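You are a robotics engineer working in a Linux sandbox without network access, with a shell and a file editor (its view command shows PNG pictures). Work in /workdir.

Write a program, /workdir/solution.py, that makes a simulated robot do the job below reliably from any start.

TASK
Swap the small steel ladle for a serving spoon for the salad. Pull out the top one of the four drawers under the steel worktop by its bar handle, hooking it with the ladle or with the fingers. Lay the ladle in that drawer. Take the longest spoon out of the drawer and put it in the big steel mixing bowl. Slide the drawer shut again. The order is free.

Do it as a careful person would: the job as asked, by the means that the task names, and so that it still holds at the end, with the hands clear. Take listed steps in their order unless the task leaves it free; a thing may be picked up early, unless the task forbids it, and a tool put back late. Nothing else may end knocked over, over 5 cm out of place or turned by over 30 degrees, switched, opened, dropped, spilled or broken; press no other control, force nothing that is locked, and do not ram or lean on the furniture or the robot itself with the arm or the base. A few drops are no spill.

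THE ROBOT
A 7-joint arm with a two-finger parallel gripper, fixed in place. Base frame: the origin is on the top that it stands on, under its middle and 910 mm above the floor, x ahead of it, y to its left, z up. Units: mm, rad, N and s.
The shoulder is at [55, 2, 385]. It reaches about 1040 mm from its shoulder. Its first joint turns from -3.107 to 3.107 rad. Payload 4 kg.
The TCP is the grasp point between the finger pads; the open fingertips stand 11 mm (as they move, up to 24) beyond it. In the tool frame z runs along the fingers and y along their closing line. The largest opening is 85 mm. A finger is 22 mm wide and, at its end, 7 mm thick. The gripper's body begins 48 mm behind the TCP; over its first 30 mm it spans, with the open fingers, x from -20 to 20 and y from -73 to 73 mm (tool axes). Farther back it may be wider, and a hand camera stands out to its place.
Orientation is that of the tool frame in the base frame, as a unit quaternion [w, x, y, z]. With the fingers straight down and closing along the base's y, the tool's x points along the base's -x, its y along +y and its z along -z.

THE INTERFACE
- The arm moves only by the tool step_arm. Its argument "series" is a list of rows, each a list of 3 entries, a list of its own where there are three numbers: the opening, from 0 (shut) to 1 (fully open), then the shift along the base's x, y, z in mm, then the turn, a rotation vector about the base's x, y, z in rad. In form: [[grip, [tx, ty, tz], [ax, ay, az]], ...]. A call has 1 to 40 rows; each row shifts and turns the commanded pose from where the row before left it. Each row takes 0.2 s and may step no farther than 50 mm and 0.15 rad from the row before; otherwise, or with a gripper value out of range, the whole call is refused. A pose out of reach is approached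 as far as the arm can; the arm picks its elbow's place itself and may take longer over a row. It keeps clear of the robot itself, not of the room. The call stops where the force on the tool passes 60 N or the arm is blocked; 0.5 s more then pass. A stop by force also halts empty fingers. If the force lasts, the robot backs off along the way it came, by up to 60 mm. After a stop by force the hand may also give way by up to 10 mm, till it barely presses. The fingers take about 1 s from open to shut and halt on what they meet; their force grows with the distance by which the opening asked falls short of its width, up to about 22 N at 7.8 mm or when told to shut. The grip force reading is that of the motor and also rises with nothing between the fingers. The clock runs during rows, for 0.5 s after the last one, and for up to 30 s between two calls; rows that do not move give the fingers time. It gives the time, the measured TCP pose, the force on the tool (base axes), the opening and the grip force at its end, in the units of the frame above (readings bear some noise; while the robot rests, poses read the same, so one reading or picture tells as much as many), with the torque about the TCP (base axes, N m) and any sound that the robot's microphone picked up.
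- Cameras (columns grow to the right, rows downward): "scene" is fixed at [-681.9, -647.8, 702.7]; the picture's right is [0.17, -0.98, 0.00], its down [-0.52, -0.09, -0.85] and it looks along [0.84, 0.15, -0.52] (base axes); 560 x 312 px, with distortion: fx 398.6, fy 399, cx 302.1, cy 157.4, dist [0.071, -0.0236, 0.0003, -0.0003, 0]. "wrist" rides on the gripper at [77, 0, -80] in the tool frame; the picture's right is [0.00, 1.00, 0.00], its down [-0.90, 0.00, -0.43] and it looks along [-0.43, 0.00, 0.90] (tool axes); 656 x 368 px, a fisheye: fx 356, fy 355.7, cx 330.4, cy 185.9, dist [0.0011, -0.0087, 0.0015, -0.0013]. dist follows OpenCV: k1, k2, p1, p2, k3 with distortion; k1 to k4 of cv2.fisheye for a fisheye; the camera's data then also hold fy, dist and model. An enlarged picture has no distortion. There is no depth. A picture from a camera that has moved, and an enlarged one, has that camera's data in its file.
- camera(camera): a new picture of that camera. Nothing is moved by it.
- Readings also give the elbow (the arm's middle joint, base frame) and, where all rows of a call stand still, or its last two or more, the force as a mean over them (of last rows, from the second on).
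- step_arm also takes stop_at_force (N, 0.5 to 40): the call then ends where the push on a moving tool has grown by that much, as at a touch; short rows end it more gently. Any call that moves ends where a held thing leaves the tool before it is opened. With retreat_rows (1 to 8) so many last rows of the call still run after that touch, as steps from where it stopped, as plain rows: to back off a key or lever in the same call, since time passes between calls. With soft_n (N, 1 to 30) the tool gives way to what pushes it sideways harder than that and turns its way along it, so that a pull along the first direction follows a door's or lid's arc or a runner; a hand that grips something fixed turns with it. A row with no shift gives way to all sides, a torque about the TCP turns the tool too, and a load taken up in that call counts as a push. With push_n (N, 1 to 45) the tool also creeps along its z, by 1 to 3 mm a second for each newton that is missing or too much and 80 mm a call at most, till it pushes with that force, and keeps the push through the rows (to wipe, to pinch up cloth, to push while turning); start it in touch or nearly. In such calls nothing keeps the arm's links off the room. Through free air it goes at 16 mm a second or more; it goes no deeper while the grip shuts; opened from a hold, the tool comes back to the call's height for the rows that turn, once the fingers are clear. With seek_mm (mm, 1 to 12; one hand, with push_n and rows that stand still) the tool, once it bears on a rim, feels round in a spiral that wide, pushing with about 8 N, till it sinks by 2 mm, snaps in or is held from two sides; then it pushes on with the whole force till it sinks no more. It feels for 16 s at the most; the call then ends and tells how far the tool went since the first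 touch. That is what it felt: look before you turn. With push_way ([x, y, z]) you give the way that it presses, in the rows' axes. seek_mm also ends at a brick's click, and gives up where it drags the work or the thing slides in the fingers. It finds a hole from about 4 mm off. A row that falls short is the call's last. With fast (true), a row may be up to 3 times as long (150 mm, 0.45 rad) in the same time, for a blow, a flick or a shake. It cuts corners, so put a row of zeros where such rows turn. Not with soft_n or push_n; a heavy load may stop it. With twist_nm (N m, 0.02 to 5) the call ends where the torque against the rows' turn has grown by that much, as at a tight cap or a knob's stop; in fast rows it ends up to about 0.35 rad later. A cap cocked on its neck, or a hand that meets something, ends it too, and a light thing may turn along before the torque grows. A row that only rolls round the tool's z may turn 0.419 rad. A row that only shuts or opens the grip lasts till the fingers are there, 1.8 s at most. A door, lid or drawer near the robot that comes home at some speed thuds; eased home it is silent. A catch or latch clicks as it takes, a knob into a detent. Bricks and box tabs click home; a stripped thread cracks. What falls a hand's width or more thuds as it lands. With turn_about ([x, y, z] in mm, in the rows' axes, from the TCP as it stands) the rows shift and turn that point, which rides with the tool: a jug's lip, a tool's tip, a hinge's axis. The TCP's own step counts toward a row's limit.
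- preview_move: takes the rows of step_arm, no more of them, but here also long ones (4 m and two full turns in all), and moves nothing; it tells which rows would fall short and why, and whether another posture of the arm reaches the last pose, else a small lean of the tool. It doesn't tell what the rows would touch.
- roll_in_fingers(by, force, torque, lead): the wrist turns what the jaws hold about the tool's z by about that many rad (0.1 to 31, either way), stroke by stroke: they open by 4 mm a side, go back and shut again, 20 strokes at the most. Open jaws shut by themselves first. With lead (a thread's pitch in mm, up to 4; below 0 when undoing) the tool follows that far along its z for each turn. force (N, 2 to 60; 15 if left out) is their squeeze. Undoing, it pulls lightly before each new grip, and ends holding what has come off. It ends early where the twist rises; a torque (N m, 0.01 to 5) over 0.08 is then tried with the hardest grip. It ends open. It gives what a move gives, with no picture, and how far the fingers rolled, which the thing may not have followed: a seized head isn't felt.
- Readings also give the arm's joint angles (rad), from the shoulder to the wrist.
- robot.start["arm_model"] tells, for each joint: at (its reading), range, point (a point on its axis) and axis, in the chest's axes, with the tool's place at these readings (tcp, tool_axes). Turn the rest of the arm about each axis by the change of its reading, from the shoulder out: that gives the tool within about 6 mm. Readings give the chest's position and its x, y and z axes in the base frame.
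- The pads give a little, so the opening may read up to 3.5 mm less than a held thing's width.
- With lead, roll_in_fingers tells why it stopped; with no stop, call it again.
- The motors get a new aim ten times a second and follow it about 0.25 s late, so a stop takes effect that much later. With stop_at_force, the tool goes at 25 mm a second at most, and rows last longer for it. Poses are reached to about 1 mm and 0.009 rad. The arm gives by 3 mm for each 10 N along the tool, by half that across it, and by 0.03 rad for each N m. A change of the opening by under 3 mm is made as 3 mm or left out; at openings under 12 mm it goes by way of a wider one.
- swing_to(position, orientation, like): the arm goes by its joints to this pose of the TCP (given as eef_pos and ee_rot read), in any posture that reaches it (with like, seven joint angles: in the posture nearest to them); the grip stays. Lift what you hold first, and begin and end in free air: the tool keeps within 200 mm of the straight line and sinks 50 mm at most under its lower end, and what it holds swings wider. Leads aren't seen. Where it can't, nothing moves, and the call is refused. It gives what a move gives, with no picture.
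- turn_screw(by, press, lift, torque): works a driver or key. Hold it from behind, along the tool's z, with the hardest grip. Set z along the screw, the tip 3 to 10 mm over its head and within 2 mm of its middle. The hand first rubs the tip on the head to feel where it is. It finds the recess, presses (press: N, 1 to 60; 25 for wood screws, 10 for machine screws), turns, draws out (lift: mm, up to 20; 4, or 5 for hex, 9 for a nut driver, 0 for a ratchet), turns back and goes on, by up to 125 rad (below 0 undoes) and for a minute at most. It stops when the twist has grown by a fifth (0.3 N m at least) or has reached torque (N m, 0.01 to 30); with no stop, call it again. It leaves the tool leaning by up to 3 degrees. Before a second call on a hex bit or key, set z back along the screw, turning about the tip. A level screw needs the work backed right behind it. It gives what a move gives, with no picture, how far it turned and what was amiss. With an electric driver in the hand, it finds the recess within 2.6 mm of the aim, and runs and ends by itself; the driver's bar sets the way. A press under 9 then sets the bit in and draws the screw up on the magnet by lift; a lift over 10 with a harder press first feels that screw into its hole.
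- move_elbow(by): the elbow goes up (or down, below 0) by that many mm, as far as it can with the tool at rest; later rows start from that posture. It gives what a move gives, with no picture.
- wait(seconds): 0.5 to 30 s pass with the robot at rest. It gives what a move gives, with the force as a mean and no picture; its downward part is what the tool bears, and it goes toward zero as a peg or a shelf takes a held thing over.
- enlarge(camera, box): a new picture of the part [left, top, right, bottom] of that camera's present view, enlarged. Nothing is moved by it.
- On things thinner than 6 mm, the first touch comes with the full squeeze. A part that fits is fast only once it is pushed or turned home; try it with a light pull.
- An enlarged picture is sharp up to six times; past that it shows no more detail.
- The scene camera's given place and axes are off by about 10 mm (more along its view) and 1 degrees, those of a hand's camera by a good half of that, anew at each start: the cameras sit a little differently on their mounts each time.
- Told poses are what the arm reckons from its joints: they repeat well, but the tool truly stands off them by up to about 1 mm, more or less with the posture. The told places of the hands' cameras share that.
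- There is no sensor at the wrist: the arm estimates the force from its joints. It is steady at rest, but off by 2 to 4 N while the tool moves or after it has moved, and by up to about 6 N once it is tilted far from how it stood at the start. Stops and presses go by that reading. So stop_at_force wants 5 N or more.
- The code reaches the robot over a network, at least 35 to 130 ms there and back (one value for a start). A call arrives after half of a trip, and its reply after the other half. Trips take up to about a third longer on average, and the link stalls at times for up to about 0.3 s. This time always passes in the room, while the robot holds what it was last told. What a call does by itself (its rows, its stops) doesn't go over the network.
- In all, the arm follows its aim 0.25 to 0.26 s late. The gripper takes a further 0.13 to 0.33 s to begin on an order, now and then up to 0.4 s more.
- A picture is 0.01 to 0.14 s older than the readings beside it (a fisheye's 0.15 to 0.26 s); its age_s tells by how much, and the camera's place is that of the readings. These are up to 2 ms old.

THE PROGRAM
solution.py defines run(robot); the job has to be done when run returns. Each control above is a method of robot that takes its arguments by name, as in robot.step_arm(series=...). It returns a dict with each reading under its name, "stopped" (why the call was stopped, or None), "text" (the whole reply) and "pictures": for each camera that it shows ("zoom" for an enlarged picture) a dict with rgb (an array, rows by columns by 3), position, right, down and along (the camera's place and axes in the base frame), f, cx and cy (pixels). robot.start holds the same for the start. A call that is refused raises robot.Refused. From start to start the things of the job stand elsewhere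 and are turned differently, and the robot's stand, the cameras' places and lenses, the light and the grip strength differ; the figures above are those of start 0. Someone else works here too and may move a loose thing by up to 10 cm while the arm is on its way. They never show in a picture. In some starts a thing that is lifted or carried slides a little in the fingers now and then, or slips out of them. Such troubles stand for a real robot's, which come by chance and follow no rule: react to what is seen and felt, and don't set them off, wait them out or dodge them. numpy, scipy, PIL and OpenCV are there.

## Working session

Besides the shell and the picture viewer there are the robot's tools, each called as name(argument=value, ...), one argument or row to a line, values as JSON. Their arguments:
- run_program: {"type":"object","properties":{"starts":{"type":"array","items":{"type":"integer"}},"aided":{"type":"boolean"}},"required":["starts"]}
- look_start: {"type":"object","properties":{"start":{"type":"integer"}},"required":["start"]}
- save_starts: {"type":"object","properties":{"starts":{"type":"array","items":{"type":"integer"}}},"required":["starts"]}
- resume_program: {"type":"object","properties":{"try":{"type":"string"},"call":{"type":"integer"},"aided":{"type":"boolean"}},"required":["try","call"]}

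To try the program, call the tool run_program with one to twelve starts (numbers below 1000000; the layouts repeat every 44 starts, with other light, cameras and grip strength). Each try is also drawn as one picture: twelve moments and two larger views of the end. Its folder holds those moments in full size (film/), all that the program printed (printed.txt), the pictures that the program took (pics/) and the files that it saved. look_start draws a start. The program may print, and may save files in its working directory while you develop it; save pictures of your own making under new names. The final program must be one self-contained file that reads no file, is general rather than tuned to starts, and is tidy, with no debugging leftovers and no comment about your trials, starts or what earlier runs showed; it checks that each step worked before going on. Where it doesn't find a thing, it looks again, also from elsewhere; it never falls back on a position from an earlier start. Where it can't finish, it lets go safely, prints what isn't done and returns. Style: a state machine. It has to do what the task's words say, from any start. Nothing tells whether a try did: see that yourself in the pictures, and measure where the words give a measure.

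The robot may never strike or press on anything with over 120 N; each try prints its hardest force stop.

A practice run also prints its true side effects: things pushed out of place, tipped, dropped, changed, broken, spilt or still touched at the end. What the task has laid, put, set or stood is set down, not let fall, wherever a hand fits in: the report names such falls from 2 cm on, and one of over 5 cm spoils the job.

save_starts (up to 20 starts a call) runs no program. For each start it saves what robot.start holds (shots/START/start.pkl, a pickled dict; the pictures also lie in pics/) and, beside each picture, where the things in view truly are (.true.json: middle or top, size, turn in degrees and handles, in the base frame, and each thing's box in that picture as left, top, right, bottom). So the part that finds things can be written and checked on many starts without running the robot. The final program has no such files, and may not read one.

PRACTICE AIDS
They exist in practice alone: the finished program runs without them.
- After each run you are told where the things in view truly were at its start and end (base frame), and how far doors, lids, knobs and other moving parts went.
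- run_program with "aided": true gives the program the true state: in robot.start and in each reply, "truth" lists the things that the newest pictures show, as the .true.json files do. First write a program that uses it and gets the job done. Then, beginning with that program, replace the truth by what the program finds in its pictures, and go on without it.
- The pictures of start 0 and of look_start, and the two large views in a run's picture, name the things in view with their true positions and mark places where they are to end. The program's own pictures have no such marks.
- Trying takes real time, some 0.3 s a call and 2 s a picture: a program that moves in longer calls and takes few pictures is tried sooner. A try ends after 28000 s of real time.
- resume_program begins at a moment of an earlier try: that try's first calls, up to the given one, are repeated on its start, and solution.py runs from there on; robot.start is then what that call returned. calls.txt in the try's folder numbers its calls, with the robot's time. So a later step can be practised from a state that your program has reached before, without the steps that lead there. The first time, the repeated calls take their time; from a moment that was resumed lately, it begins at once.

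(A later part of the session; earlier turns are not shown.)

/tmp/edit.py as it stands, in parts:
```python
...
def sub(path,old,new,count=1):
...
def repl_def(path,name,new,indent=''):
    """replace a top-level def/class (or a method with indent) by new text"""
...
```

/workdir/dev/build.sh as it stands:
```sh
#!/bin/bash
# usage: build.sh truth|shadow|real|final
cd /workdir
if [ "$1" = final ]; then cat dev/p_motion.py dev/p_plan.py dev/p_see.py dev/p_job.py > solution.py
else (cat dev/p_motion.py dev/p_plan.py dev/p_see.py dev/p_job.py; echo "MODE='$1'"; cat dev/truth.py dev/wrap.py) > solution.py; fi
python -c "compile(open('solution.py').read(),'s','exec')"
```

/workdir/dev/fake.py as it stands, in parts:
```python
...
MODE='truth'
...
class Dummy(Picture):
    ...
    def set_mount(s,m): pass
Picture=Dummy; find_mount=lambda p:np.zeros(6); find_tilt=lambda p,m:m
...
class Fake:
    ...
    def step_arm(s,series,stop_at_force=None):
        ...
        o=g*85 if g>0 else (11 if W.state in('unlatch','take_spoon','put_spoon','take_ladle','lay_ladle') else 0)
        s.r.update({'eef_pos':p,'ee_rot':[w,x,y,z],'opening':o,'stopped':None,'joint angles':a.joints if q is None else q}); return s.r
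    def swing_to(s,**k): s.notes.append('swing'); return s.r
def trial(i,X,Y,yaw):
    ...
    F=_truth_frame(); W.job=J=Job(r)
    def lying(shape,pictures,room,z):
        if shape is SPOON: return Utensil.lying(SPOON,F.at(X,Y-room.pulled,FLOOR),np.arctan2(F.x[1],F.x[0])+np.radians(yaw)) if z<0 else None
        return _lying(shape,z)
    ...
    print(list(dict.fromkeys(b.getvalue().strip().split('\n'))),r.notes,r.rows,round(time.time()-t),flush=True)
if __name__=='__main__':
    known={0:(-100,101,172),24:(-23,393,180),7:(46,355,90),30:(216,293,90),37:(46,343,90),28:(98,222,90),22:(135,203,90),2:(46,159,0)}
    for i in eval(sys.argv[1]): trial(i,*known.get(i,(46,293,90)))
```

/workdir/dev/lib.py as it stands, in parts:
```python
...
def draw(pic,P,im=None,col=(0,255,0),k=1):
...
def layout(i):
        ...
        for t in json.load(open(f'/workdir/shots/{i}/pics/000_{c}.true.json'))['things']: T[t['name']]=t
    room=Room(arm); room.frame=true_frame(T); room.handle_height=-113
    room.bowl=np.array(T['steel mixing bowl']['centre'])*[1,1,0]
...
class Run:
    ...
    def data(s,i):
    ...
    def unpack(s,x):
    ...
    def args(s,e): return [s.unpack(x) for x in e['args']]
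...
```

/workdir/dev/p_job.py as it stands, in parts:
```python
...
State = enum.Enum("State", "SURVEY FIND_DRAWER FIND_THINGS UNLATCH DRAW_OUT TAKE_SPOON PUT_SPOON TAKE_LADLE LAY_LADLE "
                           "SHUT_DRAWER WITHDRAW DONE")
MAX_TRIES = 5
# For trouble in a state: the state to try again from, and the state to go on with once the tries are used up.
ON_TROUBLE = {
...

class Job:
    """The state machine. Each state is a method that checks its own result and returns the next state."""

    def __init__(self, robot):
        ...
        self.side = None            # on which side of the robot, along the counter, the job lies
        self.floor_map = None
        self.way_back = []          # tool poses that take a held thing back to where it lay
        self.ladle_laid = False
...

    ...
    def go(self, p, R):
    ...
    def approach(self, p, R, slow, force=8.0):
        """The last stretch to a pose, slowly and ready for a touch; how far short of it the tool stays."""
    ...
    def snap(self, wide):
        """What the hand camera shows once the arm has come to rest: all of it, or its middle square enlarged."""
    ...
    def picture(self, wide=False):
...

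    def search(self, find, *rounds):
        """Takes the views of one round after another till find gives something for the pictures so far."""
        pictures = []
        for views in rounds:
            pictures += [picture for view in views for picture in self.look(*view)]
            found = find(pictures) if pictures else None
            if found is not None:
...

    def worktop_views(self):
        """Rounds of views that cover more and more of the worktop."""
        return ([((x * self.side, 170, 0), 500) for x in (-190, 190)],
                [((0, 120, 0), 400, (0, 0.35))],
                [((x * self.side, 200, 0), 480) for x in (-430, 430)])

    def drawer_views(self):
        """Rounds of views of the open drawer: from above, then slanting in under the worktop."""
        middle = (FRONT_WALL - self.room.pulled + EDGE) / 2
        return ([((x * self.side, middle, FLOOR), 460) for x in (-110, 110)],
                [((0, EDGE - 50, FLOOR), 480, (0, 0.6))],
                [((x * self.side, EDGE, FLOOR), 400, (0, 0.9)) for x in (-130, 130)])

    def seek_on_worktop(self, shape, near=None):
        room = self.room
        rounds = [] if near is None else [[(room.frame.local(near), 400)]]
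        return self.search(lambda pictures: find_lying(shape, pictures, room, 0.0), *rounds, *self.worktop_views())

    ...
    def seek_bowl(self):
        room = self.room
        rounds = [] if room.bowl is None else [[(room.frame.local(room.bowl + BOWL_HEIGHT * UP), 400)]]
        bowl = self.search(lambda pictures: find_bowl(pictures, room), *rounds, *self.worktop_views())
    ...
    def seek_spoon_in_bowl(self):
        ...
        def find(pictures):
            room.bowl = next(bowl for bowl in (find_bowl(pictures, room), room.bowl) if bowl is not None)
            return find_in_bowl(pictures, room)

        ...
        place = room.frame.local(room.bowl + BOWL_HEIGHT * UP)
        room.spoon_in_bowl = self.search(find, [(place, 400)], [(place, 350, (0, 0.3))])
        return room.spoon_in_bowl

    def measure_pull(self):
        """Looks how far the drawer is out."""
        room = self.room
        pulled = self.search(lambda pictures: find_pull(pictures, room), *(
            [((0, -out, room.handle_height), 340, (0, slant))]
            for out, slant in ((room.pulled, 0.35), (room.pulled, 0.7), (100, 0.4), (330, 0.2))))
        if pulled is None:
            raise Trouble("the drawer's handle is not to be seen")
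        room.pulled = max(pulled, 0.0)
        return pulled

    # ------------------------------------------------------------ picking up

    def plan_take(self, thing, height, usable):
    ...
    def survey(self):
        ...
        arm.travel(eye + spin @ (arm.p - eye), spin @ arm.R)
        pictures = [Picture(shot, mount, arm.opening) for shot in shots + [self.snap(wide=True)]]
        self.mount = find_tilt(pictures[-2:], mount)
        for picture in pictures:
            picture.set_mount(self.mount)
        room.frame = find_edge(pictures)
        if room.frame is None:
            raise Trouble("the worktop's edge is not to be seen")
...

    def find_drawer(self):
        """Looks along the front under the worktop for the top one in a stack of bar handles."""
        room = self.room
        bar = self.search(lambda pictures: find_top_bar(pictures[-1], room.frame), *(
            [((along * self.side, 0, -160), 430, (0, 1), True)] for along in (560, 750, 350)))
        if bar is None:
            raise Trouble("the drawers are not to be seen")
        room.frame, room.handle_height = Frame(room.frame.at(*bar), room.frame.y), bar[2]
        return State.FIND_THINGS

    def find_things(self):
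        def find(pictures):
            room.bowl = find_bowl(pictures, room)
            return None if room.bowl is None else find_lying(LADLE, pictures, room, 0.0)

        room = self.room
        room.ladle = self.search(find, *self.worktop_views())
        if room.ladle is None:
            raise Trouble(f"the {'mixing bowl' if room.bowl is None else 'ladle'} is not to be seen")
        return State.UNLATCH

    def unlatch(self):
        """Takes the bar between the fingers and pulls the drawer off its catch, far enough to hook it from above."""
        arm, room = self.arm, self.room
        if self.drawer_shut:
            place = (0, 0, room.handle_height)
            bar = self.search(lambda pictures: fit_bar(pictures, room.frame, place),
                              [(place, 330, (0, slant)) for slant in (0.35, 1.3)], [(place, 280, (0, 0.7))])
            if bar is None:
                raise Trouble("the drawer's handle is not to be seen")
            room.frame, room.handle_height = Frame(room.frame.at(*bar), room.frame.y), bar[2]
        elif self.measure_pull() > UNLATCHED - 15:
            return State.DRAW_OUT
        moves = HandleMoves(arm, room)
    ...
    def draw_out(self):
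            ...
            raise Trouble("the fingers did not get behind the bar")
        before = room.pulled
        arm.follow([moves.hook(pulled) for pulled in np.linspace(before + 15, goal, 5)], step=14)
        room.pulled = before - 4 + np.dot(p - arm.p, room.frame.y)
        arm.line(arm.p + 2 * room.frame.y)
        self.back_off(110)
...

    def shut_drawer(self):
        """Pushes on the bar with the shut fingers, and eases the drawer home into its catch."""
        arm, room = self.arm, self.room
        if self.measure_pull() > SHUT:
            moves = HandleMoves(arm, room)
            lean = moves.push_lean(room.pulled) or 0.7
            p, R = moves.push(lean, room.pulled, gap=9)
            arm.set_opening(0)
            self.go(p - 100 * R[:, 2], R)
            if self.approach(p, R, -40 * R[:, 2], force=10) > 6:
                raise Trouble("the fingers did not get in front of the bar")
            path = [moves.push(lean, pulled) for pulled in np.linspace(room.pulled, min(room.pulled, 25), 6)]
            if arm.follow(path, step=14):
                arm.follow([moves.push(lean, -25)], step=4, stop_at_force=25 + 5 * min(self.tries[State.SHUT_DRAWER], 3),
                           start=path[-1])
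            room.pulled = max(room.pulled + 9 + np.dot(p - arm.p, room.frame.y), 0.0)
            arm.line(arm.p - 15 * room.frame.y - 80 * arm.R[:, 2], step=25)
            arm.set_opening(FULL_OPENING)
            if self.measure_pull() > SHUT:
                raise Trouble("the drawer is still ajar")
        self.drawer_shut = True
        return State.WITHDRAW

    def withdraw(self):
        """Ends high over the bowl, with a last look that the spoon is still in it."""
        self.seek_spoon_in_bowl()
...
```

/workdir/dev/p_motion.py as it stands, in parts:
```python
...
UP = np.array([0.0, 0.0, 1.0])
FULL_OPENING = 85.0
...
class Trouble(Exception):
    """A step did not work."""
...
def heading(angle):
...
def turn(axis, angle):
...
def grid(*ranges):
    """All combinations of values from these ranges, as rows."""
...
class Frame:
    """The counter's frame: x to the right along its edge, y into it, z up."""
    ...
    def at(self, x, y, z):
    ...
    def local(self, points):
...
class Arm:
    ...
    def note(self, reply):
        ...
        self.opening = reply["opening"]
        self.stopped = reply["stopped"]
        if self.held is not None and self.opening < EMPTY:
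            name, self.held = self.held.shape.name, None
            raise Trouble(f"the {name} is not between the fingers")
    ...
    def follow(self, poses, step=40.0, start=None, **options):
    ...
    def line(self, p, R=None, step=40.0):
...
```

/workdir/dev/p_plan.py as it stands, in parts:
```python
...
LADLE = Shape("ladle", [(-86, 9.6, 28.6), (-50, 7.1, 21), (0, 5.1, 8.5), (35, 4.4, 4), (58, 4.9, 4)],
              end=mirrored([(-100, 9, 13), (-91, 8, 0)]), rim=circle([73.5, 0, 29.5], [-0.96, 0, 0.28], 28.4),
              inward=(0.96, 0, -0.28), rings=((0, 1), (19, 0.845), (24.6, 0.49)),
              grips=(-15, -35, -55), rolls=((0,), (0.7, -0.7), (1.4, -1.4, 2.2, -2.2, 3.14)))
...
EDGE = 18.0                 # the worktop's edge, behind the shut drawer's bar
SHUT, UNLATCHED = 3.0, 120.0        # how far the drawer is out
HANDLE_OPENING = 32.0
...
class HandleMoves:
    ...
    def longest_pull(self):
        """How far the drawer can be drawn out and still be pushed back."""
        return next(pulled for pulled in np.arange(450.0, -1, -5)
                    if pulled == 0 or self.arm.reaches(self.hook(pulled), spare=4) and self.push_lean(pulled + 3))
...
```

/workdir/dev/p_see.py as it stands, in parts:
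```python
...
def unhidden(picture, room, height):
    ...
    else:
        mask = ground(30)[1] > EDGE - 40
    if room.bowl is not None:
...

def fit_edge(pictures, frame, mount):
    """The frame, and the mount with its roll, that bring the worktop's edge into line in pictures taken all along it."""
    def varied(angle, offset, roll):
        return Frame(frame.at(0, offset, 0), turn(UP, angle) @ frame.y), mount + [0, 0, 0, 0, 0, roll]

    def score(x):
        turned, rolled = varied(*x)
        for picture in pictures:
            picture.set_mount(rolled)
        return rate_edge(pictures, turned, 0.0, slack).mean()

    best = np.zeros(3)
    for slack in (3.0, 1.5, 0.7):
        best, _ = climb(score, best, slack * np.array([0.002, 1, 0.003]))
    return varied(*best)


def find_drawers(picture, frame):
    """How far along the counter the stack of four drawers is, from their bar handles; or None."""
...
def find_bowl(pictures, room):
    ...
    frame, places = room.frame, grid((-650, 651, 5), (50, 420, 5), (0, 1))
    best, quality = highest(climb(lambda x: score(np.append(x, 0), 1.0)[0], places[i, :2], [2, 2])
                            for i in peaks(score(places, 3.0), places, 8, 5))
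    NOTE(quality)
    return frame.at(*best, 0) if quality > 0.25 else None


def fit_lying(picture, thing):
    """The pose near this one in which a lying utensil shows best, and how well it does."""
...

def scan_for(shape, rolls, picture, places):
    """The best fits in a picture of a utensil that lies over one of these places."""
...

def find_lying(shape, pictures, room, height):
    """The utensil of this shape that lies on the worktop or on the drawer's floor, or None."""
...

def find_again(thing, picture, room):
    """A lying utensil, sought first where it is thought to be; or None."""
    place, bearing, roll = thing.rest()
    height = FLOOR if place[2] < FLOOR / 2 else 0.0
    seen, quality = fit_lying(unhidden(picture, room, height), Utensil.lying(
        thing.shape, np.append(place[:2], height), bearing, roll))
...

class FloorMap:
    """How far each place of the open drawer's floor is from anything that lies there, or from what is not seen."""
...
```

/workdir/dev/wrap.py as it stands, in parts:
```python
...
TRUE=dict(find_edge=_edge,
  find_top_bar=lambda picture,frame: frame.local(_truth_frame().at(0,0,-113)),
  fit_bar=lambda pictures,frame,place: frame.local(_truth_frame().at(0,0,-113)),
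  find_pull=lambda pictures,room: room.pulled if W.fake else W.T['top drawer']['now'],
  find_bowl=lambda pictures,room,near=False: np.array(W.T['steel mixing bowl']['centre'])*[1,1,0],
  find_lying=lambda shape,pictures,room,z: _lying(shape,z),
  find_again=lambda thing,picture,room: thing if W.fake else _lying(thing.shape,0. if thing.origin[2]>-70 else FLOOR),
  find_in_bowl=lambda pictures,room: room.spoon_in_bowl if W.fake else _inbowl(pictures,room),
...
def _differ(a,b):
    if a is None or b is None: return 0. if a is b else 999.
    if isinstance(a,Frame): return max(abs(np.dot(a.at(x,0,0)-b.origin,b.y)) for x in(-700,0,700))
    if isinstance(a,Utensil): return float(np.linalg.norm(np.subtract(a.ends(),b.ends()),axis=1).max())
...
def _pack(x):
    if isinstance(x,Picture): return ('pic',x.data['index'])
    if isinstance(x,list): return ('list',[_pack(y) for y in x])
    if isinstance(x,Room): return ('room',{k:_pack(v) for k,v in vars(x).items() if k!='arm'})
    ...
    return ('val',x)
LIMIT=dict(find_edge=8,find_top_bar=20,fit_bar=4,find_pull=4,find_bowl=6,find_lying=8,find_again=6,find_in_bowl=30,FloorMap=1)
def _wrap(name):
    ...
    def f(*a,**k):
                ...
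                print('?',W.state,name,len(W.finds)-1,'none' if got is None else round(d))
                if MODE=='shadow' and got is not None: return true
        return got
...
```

View /workdir/dev/m.png

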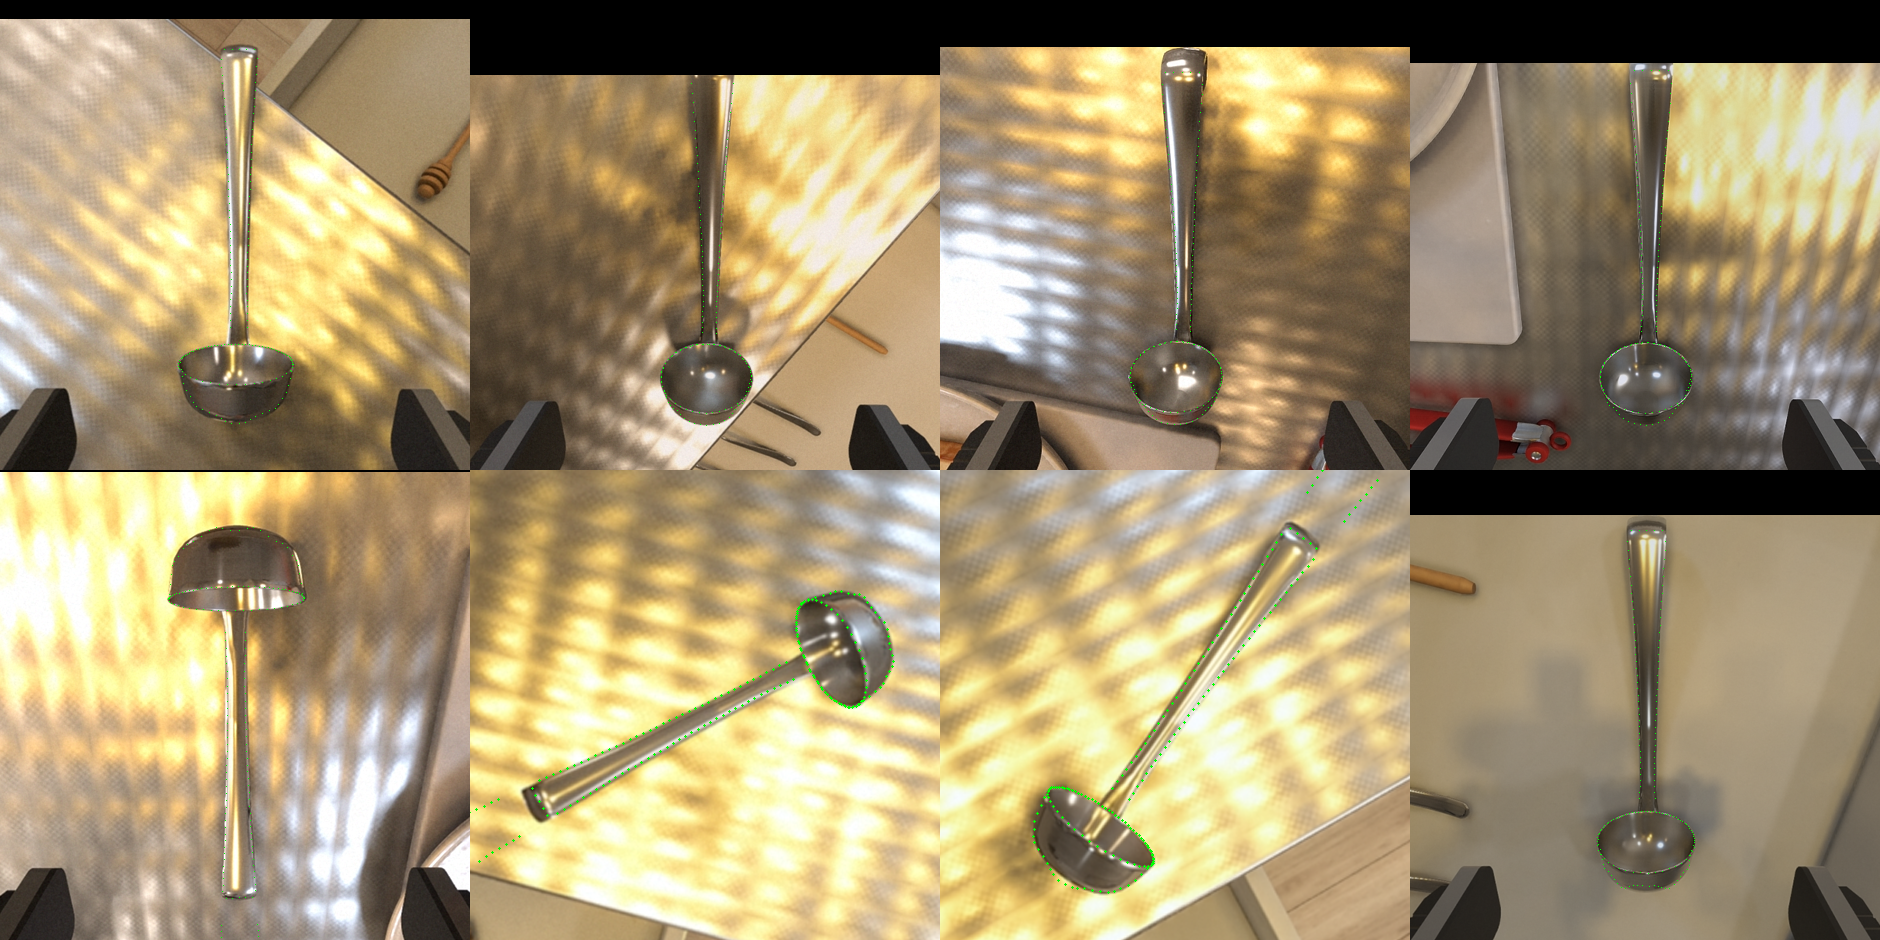

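```bash
cd /workdir; cat > /tmp/a.py <<'E'
exec(open('/workdir/dev/edit.py').read())
sub(P,"rim=circle([73.5, 0, 29.5], [-0.96, 0, 0.28], 28.4),\n              inward=(0.96, 0, -0.28), rings=((0, 1), (19, 0.845), (24.6, 0.49)),",
      "rim=circle([73.4, 0, 29.5], [-0.964, 0, 0.264], 28.6),\n              inward=(0.964, 0, -0.264), rings=((0, 1), (16, 0.91), (23, 0.74), (29.8, 0.27)),")
repl_def(S,'fit_lying','''
def fit_lying(picture, shape, place, bearing, roll):
    """The utensil lying about like this that shows best, and how well it does."""
    def posed(x):
        return Utensil.lying(shape, place + [x[0], x[1], 0], bearing + x[2], roll + 0.45 * np.tanh(x[3]))

    best = np.zeros(4)
    for slack in (2.5, 1.0):
        best, quality = climb(lambda x: rate_utensil(picture, posed(x), slack)[0], best,
                              slack * np.array([1, 1, 0.01, 0.2]))
    return posed(best), quality
''')
repl_def(S,'scan_for','''
def scan_for(picture, shape, places, rolls):
    """The best fits in a picture of a utensil that lies over one of these places."""
    places, guesses = places[picture.edges_near(places)], []
    for roll, bearing in itertools.product(rolls if len(places) else (), np.radians(np.arange(0, 360, 6))):
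        scores = rate_utensil(picture, Utensil.lying(shape, np.zeros(3), bearing, roll), 3.5, places[:, None])
        guesses += [(scores[i], places[i], bearing, roll) for i in peaks(scores, places, 30, 2)]
    ends = np.array([[*place, *(100 * heading(bearing))] for _, place, bearing, _ in guesses])
    return [fit_lying(picture, shape, *guesses[i][1:]) for i in peaks([guess[0] for guess in guesses], ends, 15, 6)]
''')
repl_def(S,'find_lying','''
def find_lying(shape, pictures, room, height, expected=None):
    """The utensil of this shape that lies on the worktop or on the drawer's floor, or None."""
    pictures, frame, fits = [unhidden(picture, room, height) for picture in pictures], room.frame, [(None, 0.0)]
    if expected is not None:
        (x, y, _), bearing, roll = expected.rest()
        fits += [fit_lying(picture, shape, np.array([x, y, height]), bearing, other) for picture in pictures
                 for other in itertools.chain(*shape.rolls) if np.cos(other - roll) > 0.5]
    reach = ((-250, 251, 7), (FRONT_WALL - room.pulled, 540 - room.pulled, 7)) if height < 0 else (
        (-650, 651, 7), (EDGE, 420, 7))
    places = frame.origin + grid(*reach, (height, height + 1)) @ frame.axes.T
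    for rolls in shape.rolls:
        if highest(fits)[1] < SURE:
            fits += [fit for picture in pictures for fit in scan_for(picture, shape, places, rolls)]
    thing, quality = highest(fits)
    NOTE([len(fits),round(float(quality),2),round(float(max([q for t, q in fits if t is None or np.abs(t.origin - thing.origin).max() > 50])),2)])
    return thing if quality > LIKELY else None
''')
repl_def(S,'find_again','''
def find_again(thing, picture, room):
    """A lying utensil, sought first where it is thought to be; or None."""
    return find_lying(thing.shape, [picture], room, FLOOR if thing.origin[2] < FLOOR / 2 else 0.0, thing)
''')
sub(S,"mask = ground(30)[1] > EDGE - 40","mask = ground(0)[1] > EDGE + 7")
E
python /tmp/a.py
cat > /tmp/a.py <<'E'
exec(open('/workdir/dev/lib.py').read())
ims=[]
for r in open('dev/R8').read().split():
    R=Run(r); R.mount=R.finds[2]['mount']; done=set()
    for k,e in enumerate(R.finds):
        if e['name']!='find_in_bowl' or e['state'] in done: continue
        done.add(e['state']); A=R.args(e); NOTES.clear(); t=time.time(); th=find_in_bowl(A[0][0],A[1]); tr=R.unpack(e['true']); T=e['T'].get('serving spoon')
        print(R.start,k,e['state'],NOTES,None if th is None or tr is None else (th.ends()-tr.ends()).round(),tr is not None,T and T['tilt'],round(time.time()-t,1))
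        if e['state']=='put_spoon': ims.append(cv2.resize(draw(A[0][0],th.at(SPOON.points),k=2) if th else A[0][0].data['rgb'][...,::-1],(470,470),interpolation=cv2.INTER_AREA))
ims+=[ims[0]*0]*(8-len(ims))
cv2.imwrite('/workdir/dev/m.png',np.vstack([np.hstack(ims[:4]),np.hstack(ims[4:])]))
E
timeout 570 python /tmp/a.py | tr -d '\n' | sed 's/\(True\|False\) \([0-9A-Za-z.]*\) \([0-9.]*\.[0-9]\)/\1 \2 \3\n/g'
```

```text
45 9 take_spoon [np.float64(0.10647615045309067)] None False 0 0.7
45 35 withdraw [np.float64(0.07882997393608093)] None False 0 0.7
46 11 put_spoon [np.float64(0.654218316078186)] [[ 4. -1. -3.] [ 2. -1. -5.]] True 39 0.7
46 19 withdraw [np.float64(0.6992282867431641)] [[ 2.  0. -6.] [ 0. -1. -6.]] True 39 0.7
66 11 put_spoon [np.float64(0.5176376104354858)] [[ -4.   1. -11.] [  1.   1.  -4.]] True 38 0.7
66 19 withdraw [np.float64(0.49653568863868713)] [[ 1.  1.  4.] [-0. -1.  2.]] True 38 0.9
44 14 take_spoon [np.float64(0.07694214582443237)] None False 14 1.0
44 103 withdraw [np.float64(0.08998361974954605)] None False 17 0.8
68 11 put_spoon [np.float64(0.6114067435264587)] [[-4. -2.  5.] [-2.  0.  0.]] True 38 0.7
68 58 withdraw [np.float64(0.5953173637390137)] [[-3. -0.  2.] [-1.  0. -1.]] True 38 0.7
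72 11 put_spoon [np.float64(0.7931348085403442)] [[ 2.  1.  0.] [ 2.  1. -0.]] True 39 0.7
72 34 withdraw [np.float64(0.7772843837738037)] [[5. 2. 8.] [2. 0. 3.]] True 39 0.7
74 11 put_spoon [np.float64(0.630612850189209)] [[  2.   1. -15.] [  4.  -0. -12.]] True 38 0.7
74 19 withdraw [np.float64(0.6615744233131409)] [[ -6.   6. -13.] [  1.  -0.   0.]] True 38 0.7
87 11 put_spoon [np.float64(0.7403370141983032)] [[-0.  2. -1.] [ 1. -2.  1.]] True 39 0.7
87 49 withdraw [np.float64(0.7540991902351379)] [[ -4.   2. -10.] [ -0.  -4.  -3.]] True 39 0.6
```

View /workdir/dev/m.png

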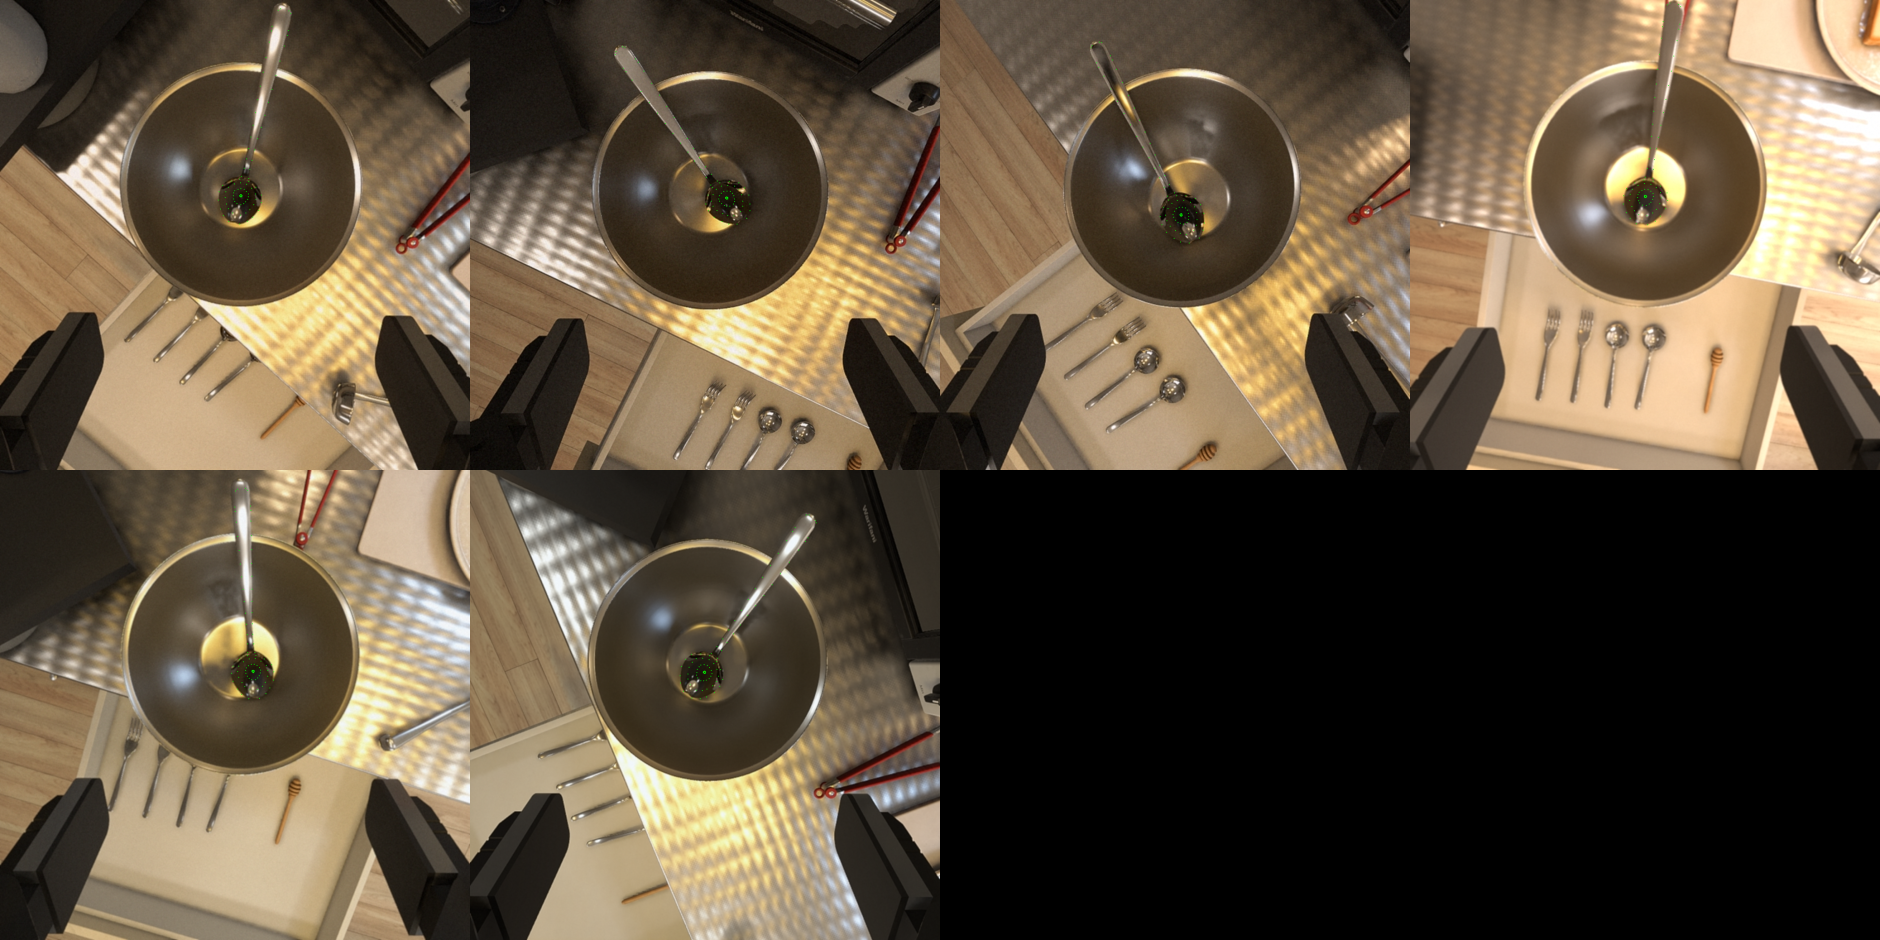

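```bash
cd /workdir; cat > /tmp/a.py <<'E'
exec(open('/workdir/dev/lib.py').read())
def floor_pic(R,e):
    A=R.args(e); m=FloorMap(*A); room=A[1]; d=m.distances
    xs,ys=np.meshgrid(np.arange(-254,254,1.1),np.arange(18,-400,-1.1)); P=room.frame.origin+np.dstack([xs,ys,xs*0+FLOOR+4])@room.frame.axes.T
    out=np.zeros(xs.shape+(3,),np.uint8)
    for p in A[0]:
        u,v=p.project(P); im=p.sample(p.data['rgb'][...,::-1].copy(),u,v); ok=(p.sample(unhidden(p,room,FLOOR).fields[0][...,2],u,v)>.5)|(out.sum(2)==0); out[ok]=im[ok]
    g=m.gap(np.dstack([xs,ys])); out[g<=0]=out[g<=0]*.6+[0,0,100]; out[(g>19)&(g<21.5)]=(0,160,0); cv2.putText(out,str(R.start),(5,20),0,.7,(255,0,0),2); return out
if __name__=='__main__':
  ims=[]
  for r in open('dev/R8').read().split():
    R=Run(r); R.mount=R.finds[2]['mount']; ims.append(floor_pic(R,[e for e in R.finds if e['name']=='FloorMap'][0]))
  cv2.imwrite('/workdir/dev/m.png',np.vstack([np.hstack(ims[:4]),np.hstack(ims[4:])]))
E
timeout 570 python /tmp/a.py;  sed -n '2,8p' /tmp/a.py >> dev/lib.py
```

```text
(no output)
```

View /workdir/dev/m.png

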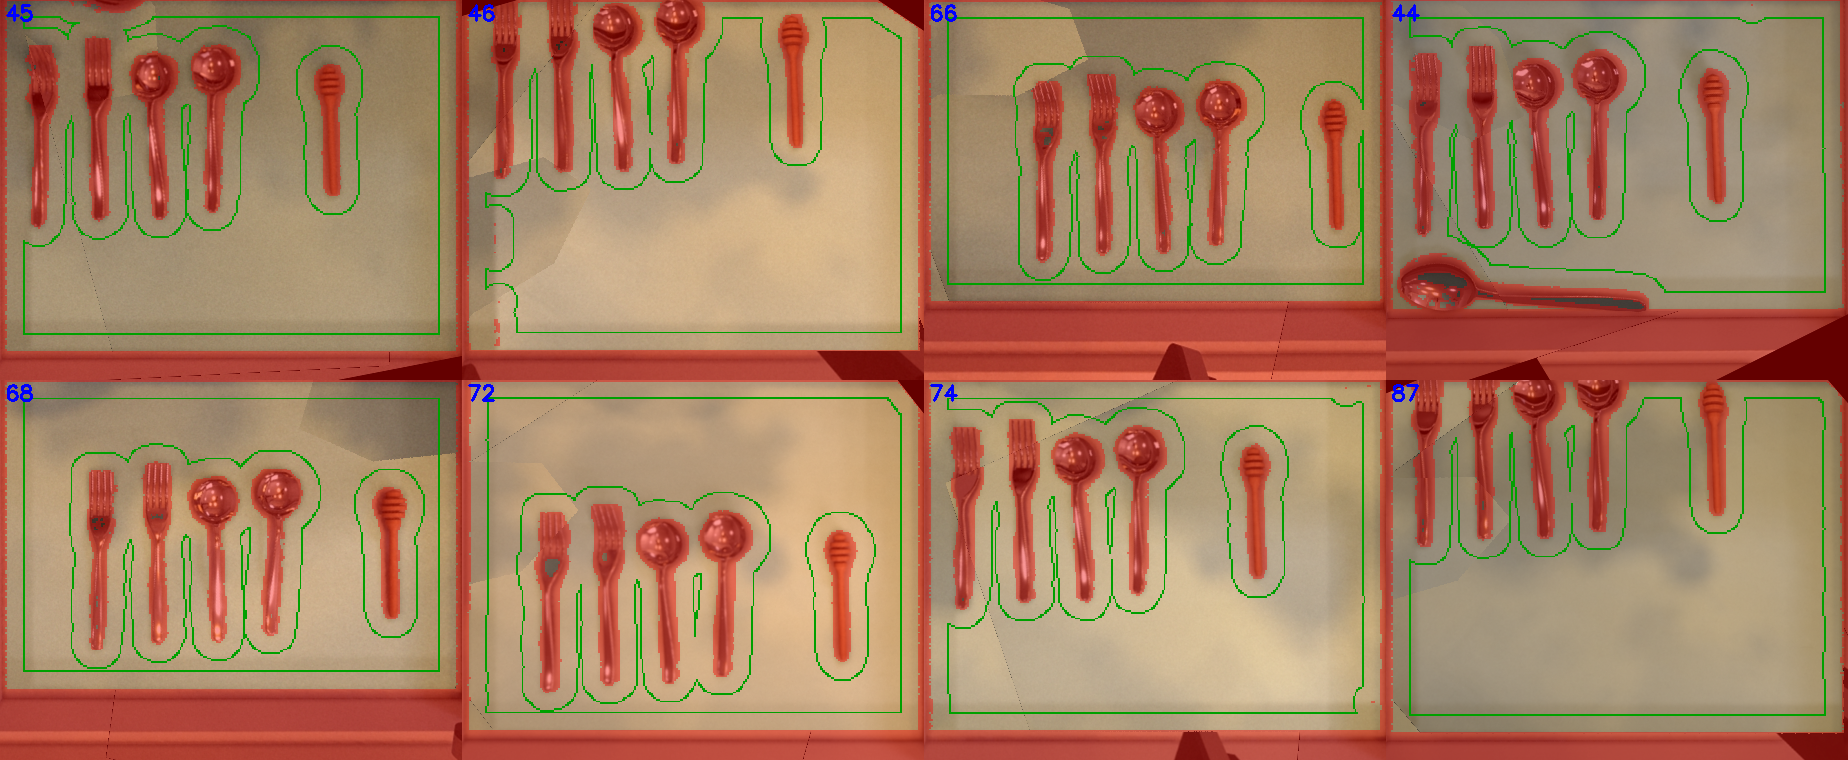

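```bash
cd /workdir; cat > /tmp/a.py <<'E'
exec(open('/workdir/dev/edit.py').read())
repl_def(S,'fit_edge','''
def fit_edge(pictures, frame, mount):
    """The frame, and the mount with its roll, that bring the worktop's edge into line in pictures taken all along it."""
    def vary(angle, offset, roll):
        rolled = mount + [0, 0, 0, 0, 0, roll]
        for picture in pictures:
            picture.set_mount(rolled)
        return Frame(frame.at(0, offset, 0), turn(UP, angle) @ frame.y), rolled

    best = np.zeros(3)
    for slack in (3.0, 1.5, 0.7):
        best, _ = climb(lambda x: rate_edge(pictures, vary(*x)[0], 0.0, slack).mean(), best,
                        slack * np.array([0.002, 1, 0.003]))
    return vary(*best)
''')
sub(S,'''    best, quality = highest(climb(lambda x: score(np.append(x, 0), 1.0)[0], places[i, :2], [2, 2])
                            for i in peaks(score(places, 3.0), places, 8, 5))
    NOTE(quality)
''','''    fits = [climb(lambda x: score(np.append(x, 0), 1.0)[0], places[i, :2], [2, 2])
            for i in peaks(score(places, 3.0), places, 8, 5)]
    best, quality = highest(fits)
    NOTE([round(float(quality),2),round(float(max([0]+[q for b,q in fits if np.linalg.norm(b-best)>15])),2)])
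''')
sub(M,'''        self.stopped = reply["stopped"]
''','''        self.stopped = reply["stopped"]
        self.clicked = "heard: click" in reply["text"]
''')
sub(P,"SHUT, UNLATCHED = 3.0, 120.0        # how far the drawer is out","SHUT, UNLATCHED, FULL_PULL = 6.0, 120.0, 472.0      # how far the drawer is out")
sub(P,"np.arange(450.0, -1, -5)","np.arange(FULL_PULL, -1, -4)")
I='    '
repl_def(J,'look','''
    def look(self, views):
        """Pictures of the views that are in reach.

        A view is a place in the counter's frame and a distance, then perhaps a slant into the counter and a wish for
        the wide picture.
        """
        pictures, frame = [], self.room.frame
        for view in itertools.starmap(View, views):
            pose = plan_view(self.arm, self.room, frame.at(*view.place), view.distance, view.slant * frame.y - UP)
            if pose is not None:
                self.go(*pose)
                pictures.append(self.picture(view.wide))
        return pictures
'''.replace('''

        A view is a place in the counter's frame and a distance, then perhaps a slant into the counter and a wish for
        the wide picture.
        """''','"""').replace('itertools.starmap(View, views)','views'),I)
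repl_def(J,'search','''
    def search(self, find, *rounds):
        """Takes the views of one round after another till find gives something for a round's pictures; else None."""
        found = (find(pictures) for pictures in map(self.look, rounds) if pictures)
        return next((result for result in found if result is not None), None)
''',I)
repl_def(J,'worktop_views','''
    def worktop_views(self):
        """Rounds of views that cover more and more of the worktop."""
        return ([View((x * self.side, 170, 0), 500) for x in (-190, 190)],
                [View((x * self.side, 140, 0), 420, 0.35) for x in (130, -130)],
                [View((x * self.side, 200, 0), 480) for x in (-430, 430)])
''',I)
repl_def(J,'drawer_views','''
    def drawer_views(self):
        """Rounds of views of the open drawer: from above, then slanting in under the worktop."""
        middle = (FRONT_WALL - self.room.pulled + EDGE) / 2
        return ([View((x * self.side, middle, FLOOR), 460) for x in (-110, 110)],
                [View((0, EDGE - 50, FLOOR), 480, 0.6)],
                [View((x * self.side, EDGE, FLOOR), 400, 0.9) for x in (-130, 130)])
''',I)
sub(J,"[[(room.frame.local(near), 400)]]","[[View(room.frame.local(near), 400)]]")
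sub(J,"[[(room.frame.local(room.bowl + BOWL_HEIGHT * UP), 400)]]","[[View(room.frame.local(room.bowl + BOWL_HEIGHT * UP), 400)]]")
sub(J,"return find_in_bowl(pictures, room)","return find_in_bowl(pictures[0], room)")
sub(J,"[(place, 400)], [(place, 350, (0, 0.3))])","[View(place, 400)], [View(place, 350, 0.3)])")
repl_def(J,'measure_pull','''
    def measure_pull(self):
        """How far the drawer is out. What the arm reckons is finer than a picture, so it stands if the picture agrees."""
        room = self.room
        views = ((room.pulled, 0.35 if room.pulled < 60 else 0.1), (room.pulled, 0.7), (100, 0.4), (330, 0.2))
        seen = self.search(lambda pictures: find_pull(pictures[0], room.frame),
                           *([View((0, -out, BAR_HEIGHT), 340, slant)] for out, slant in views))
        if seen is None:
            raise Trouble("the drawer's handle is not to be seen")
        if abs(seen - room.pulled) > 7:
            room.pulled = max(seen, 0.0)
        return room.pulled
''',I)
sub(J,"MAX_TRIES = 5\n",'''MAX_TRIES = 5
''')
sub(J,"\n\nclass Job:",'''

# A place in the counter's frame to look at: from how far, how much slanting into the counter, and with the whole lens?
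View = collections.namedtuple("View", "place distance slant wide", defaults=(0.0, False))


class Job:''')
sub(J,"        self.floor_map = None\n","        self.overview = []          # pictures of the worktop's edge near the robot\n        self.floor_map = None\n")
sub(J,'''        pictures = [Picture(shot, mount, arm.opening) for shot in shots + [self.snap(wide=True)]]
        self.mount = find_tilt(pictures[-2:], mount)
        for picture in pictures:
            picture.set_mount(self.mount)
        room.frame = find_edge(pictures)
''','''        self.overview = [Picture(shot, mount, arm.opening) for shot in shots + [self.snap(wide=True)]]
        self.mount = find_tilt(self.overview[-2:], mount)
        for picture in self.overview:
            picture.set_mount(self.mount)
        room.frame = find_edge(self.overview)
''')
repl_def(J,'find_drawer','''
    def find_drawer(self):
        """Looks along the front under the worktop for the stack of four drawers."""
        room = self.room
        along = self.search(lambda pictures: find_drawers(pictures[0], room.frame),
                            *([View((x * self.side, 0, -160), 430, 1.0, wide=True)] for x in (560, 750, 350)))
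        if along is None:
            raise Trouble("the drawers are not to be seen")
        room.frame = Frame(room.frame.at(along, 0, 0), room.frame.y)
        return State.FIND_THINGS
''',I)
repl_def(J,'find_things','''
    def find_things(self):
        """Looks over the worktop, sets the frame right by its edge, and finds the bowl and the ladle."""
        room, pictures = self.room, self.look(self.worktop_views()[0])
        room.frame, self.mount = fit_edge(self.overview + pictures, room.frame, self.mount)
        room.bowl = find_bowl(pictures, room) if pictures else None
        if room.bowl is None:
            self.seek_bowl()
        room.ladle = find_lying(LADLE, pictures, room, 0.0) or self.seek_on_worktop(LADLE)
        if room.ladle is None:
            raise Trouble("the ladle is not to be seen")
        return State.UNLATCH
''',I)
sub(J,'''        if self.drawer_shut:
            place = (0, 0, room.handle_height)
            bar = self.search(lambda pictures: fit_bar(pictures, room.frame, place),
                              [(place, 330, (0, slant)) for slant in (0.35, 1.3)], [(place, 280, (0, 0.7))])
            if bar is None:
                raise Trouble("the drawer's handle is not to be seen")
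            room.frame, room.handle_height = Frame(room.frame.at(*bar), room.frame.y), bar[2]
        elif self.measure_pull() > UNLATCHED - 15:
''','''        if self.measure_pull() > UNLATCHED - 15:
''')
sub(J,'''        before = room.pulled
        arm.follow([moves.hook(pulled) for pulled in np.linspace(before + 15, goal, 5)], step=14)
        room.pulled = before - 4 + np.dot(p - arm.p, room.frame.y)
''','''        path = [moves.hook(pulled) for pulled in np.linspace(room.pulled + 15, goal - 20, 5)]
        if arm.follow(path, step=14):
            arm.follow([moves.hook(goal - 3)], step=5, stop_at_force=12, start=path[-1])
        room.pulled += np.dot(p - arm.p, room.frame.y)
''')
repl_def(J,'shut_drawer','''
    def shut_drawer(self):
        """Pushes on the bar with the shut fingers, and eases the drawer home till its catch clicks."""
        arm, room = self.arm, self.room
        if self.drawer_shut:
            return State.WITHDRAW
        moves, force = HandleMoves(arm, room), min(25 + 8 * self.tries[State.SHUT_DRAWER], 40)
        lean = moves.push_lean(self.measure_pull()) or 0.7
        p, R = moves.push(lean, room.pulled, gap=9)
        arm.set_opening(0)
        self.go(p - 100 * R[:, 2], R)
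        if self.approach(p, R, -40 * R[:, 2], force=10) > 6:
            raise Trouble("the fingers did not get in front of the bar")
        path = [moves.push(lean, pulled) for pulled in np.linspace(room.pulled + 9, min(room.pulled + 9, 25), 6)]
        if arm.follow(path, step=14):
            arm.follow([moves.push(lean, -25)], step=4, stop_at_force=force, start=path[-1])
        pressed_home = arm.clicked or force == 40
        room.pulled = max(room.pulled + 7 + np.dot(p - arm.p, room.frame.y), 0.0)
        arm.line(arm.p - 15 * room.frame.y - 80 * arm.R[:, 2], step=25)
        arm.set_opening(FULL_OPENING)
        if self.measure_pull() > SHUT or not pressed_home:
            raise Trouble("the drawer is not home")
        self.drawer_shut = True
        return State.WITHDRAW
''',I)
Wp='/workdir/dev/wrap.py'
sub(Wp,'''  find_top_bar=lambda picture,frame: frame.local(_truth_frame().at(0,0,-113)),
  fit_bar=lambda pictures,frame,place: frame.local(_truth_frame().at(0,0,-113)),
  find_pull=lambda pictures,room: room.pulled if W.fake''','''  find_drawers=lambda picture,frame: frame.local(_truth_frame().at(0,0,-113))[0],
  fit_edge=lambda pictures,frame,mount: (_truth_frame(),mount),
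  find_pull=lambda pictures,frame: W.job.room.pulled if W.fake''')
sub(Wp,"find_lying=lambda shape,pictures,room,z: _lying(shape,z),\n  find_again=lambda thing,picture,room: thing if W.fake else _lying(thing.shape,0. if thing.origin[2]>-70 else FLOOR),","find_lying=lambda shape,pictures,room,z,expected=None: expected if W.fake and expected else _lying(shape,z),")
sub(Wp,"find_top_bar=20,fit_bar=4,find_pull=4,find_bowl=6,find_lying=8,find_again=6,","find_drawers=6,fit_edge=5,find_pull=6,find_bowl=6,find_lying=10,")
sub(Wp,"    if isinstance(a,Frame): return max(abs(np.dot(a.at(x,0,0)-b.origin,b.y)) for x in(-700,0,700))","    if isinstance(a,tuple): return max(np.linalg.norm(a[0].at(x,y,0)-b[0].at(x,y,0)) for x,y in((0,0),(0,-400)))\n    if isinstance(a,Frame): return max(abs(np.dot(a.at(x,0,0)-b.origin,b.y)) for x in(-700,0,700))")
sub(Wp,"    if isinstance(x,list): return","    if isinstance(x,(list,tuple)): return")
sub(Wp,"                if MODE=='shadow' and got is not None: return true","                if MODE=='shadow' and got is not None and d>25 and name!='fit_edge': return true")
sub('/workdir/dev/fake.py',"def lying(shape,pictures,room,z):\n","def lying(shape,pictures,room,z,expected=None):\n        if expected: return expected\n")
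sub('/workdir/dev/fake.py',"'stopped':None,","'stopped':None,'text':'heard: click',")
sub('/workdir/dev/fake.py',"22:(135,203,90)","22:(135,222,90),1:(-34,497,-170)")
sub('/workdir/dev/lib.py',"; room.handle_height=-113","")
E
python /tmp/a.py; timeout 500 python dev/fake.py "[22,1,0]"; dev/build.sh shadow; python -c "
import pickle; s=pickle.load(open('shots/0/start.pkl','rb')); print(s.keys())"
```

```text
22 ['Done.'] ['survey'] 663 3
1 ['TAKE_SPOON: no grasp of the spoon is in reach', 'Not done: the longest spoon is not in the bowl.'] [] 741 23
0 ['Done.'] [] 662 6
dict_keys(['stopped', 'text', 'clock', 'eef_pos', 'ee_rot', 'ft_force', 'ft_torque', 'opening', 'finger_force', 'joint angles', 'elbow', 'chest position', 'chest axes', 'pictures', 'arm_model'])
```

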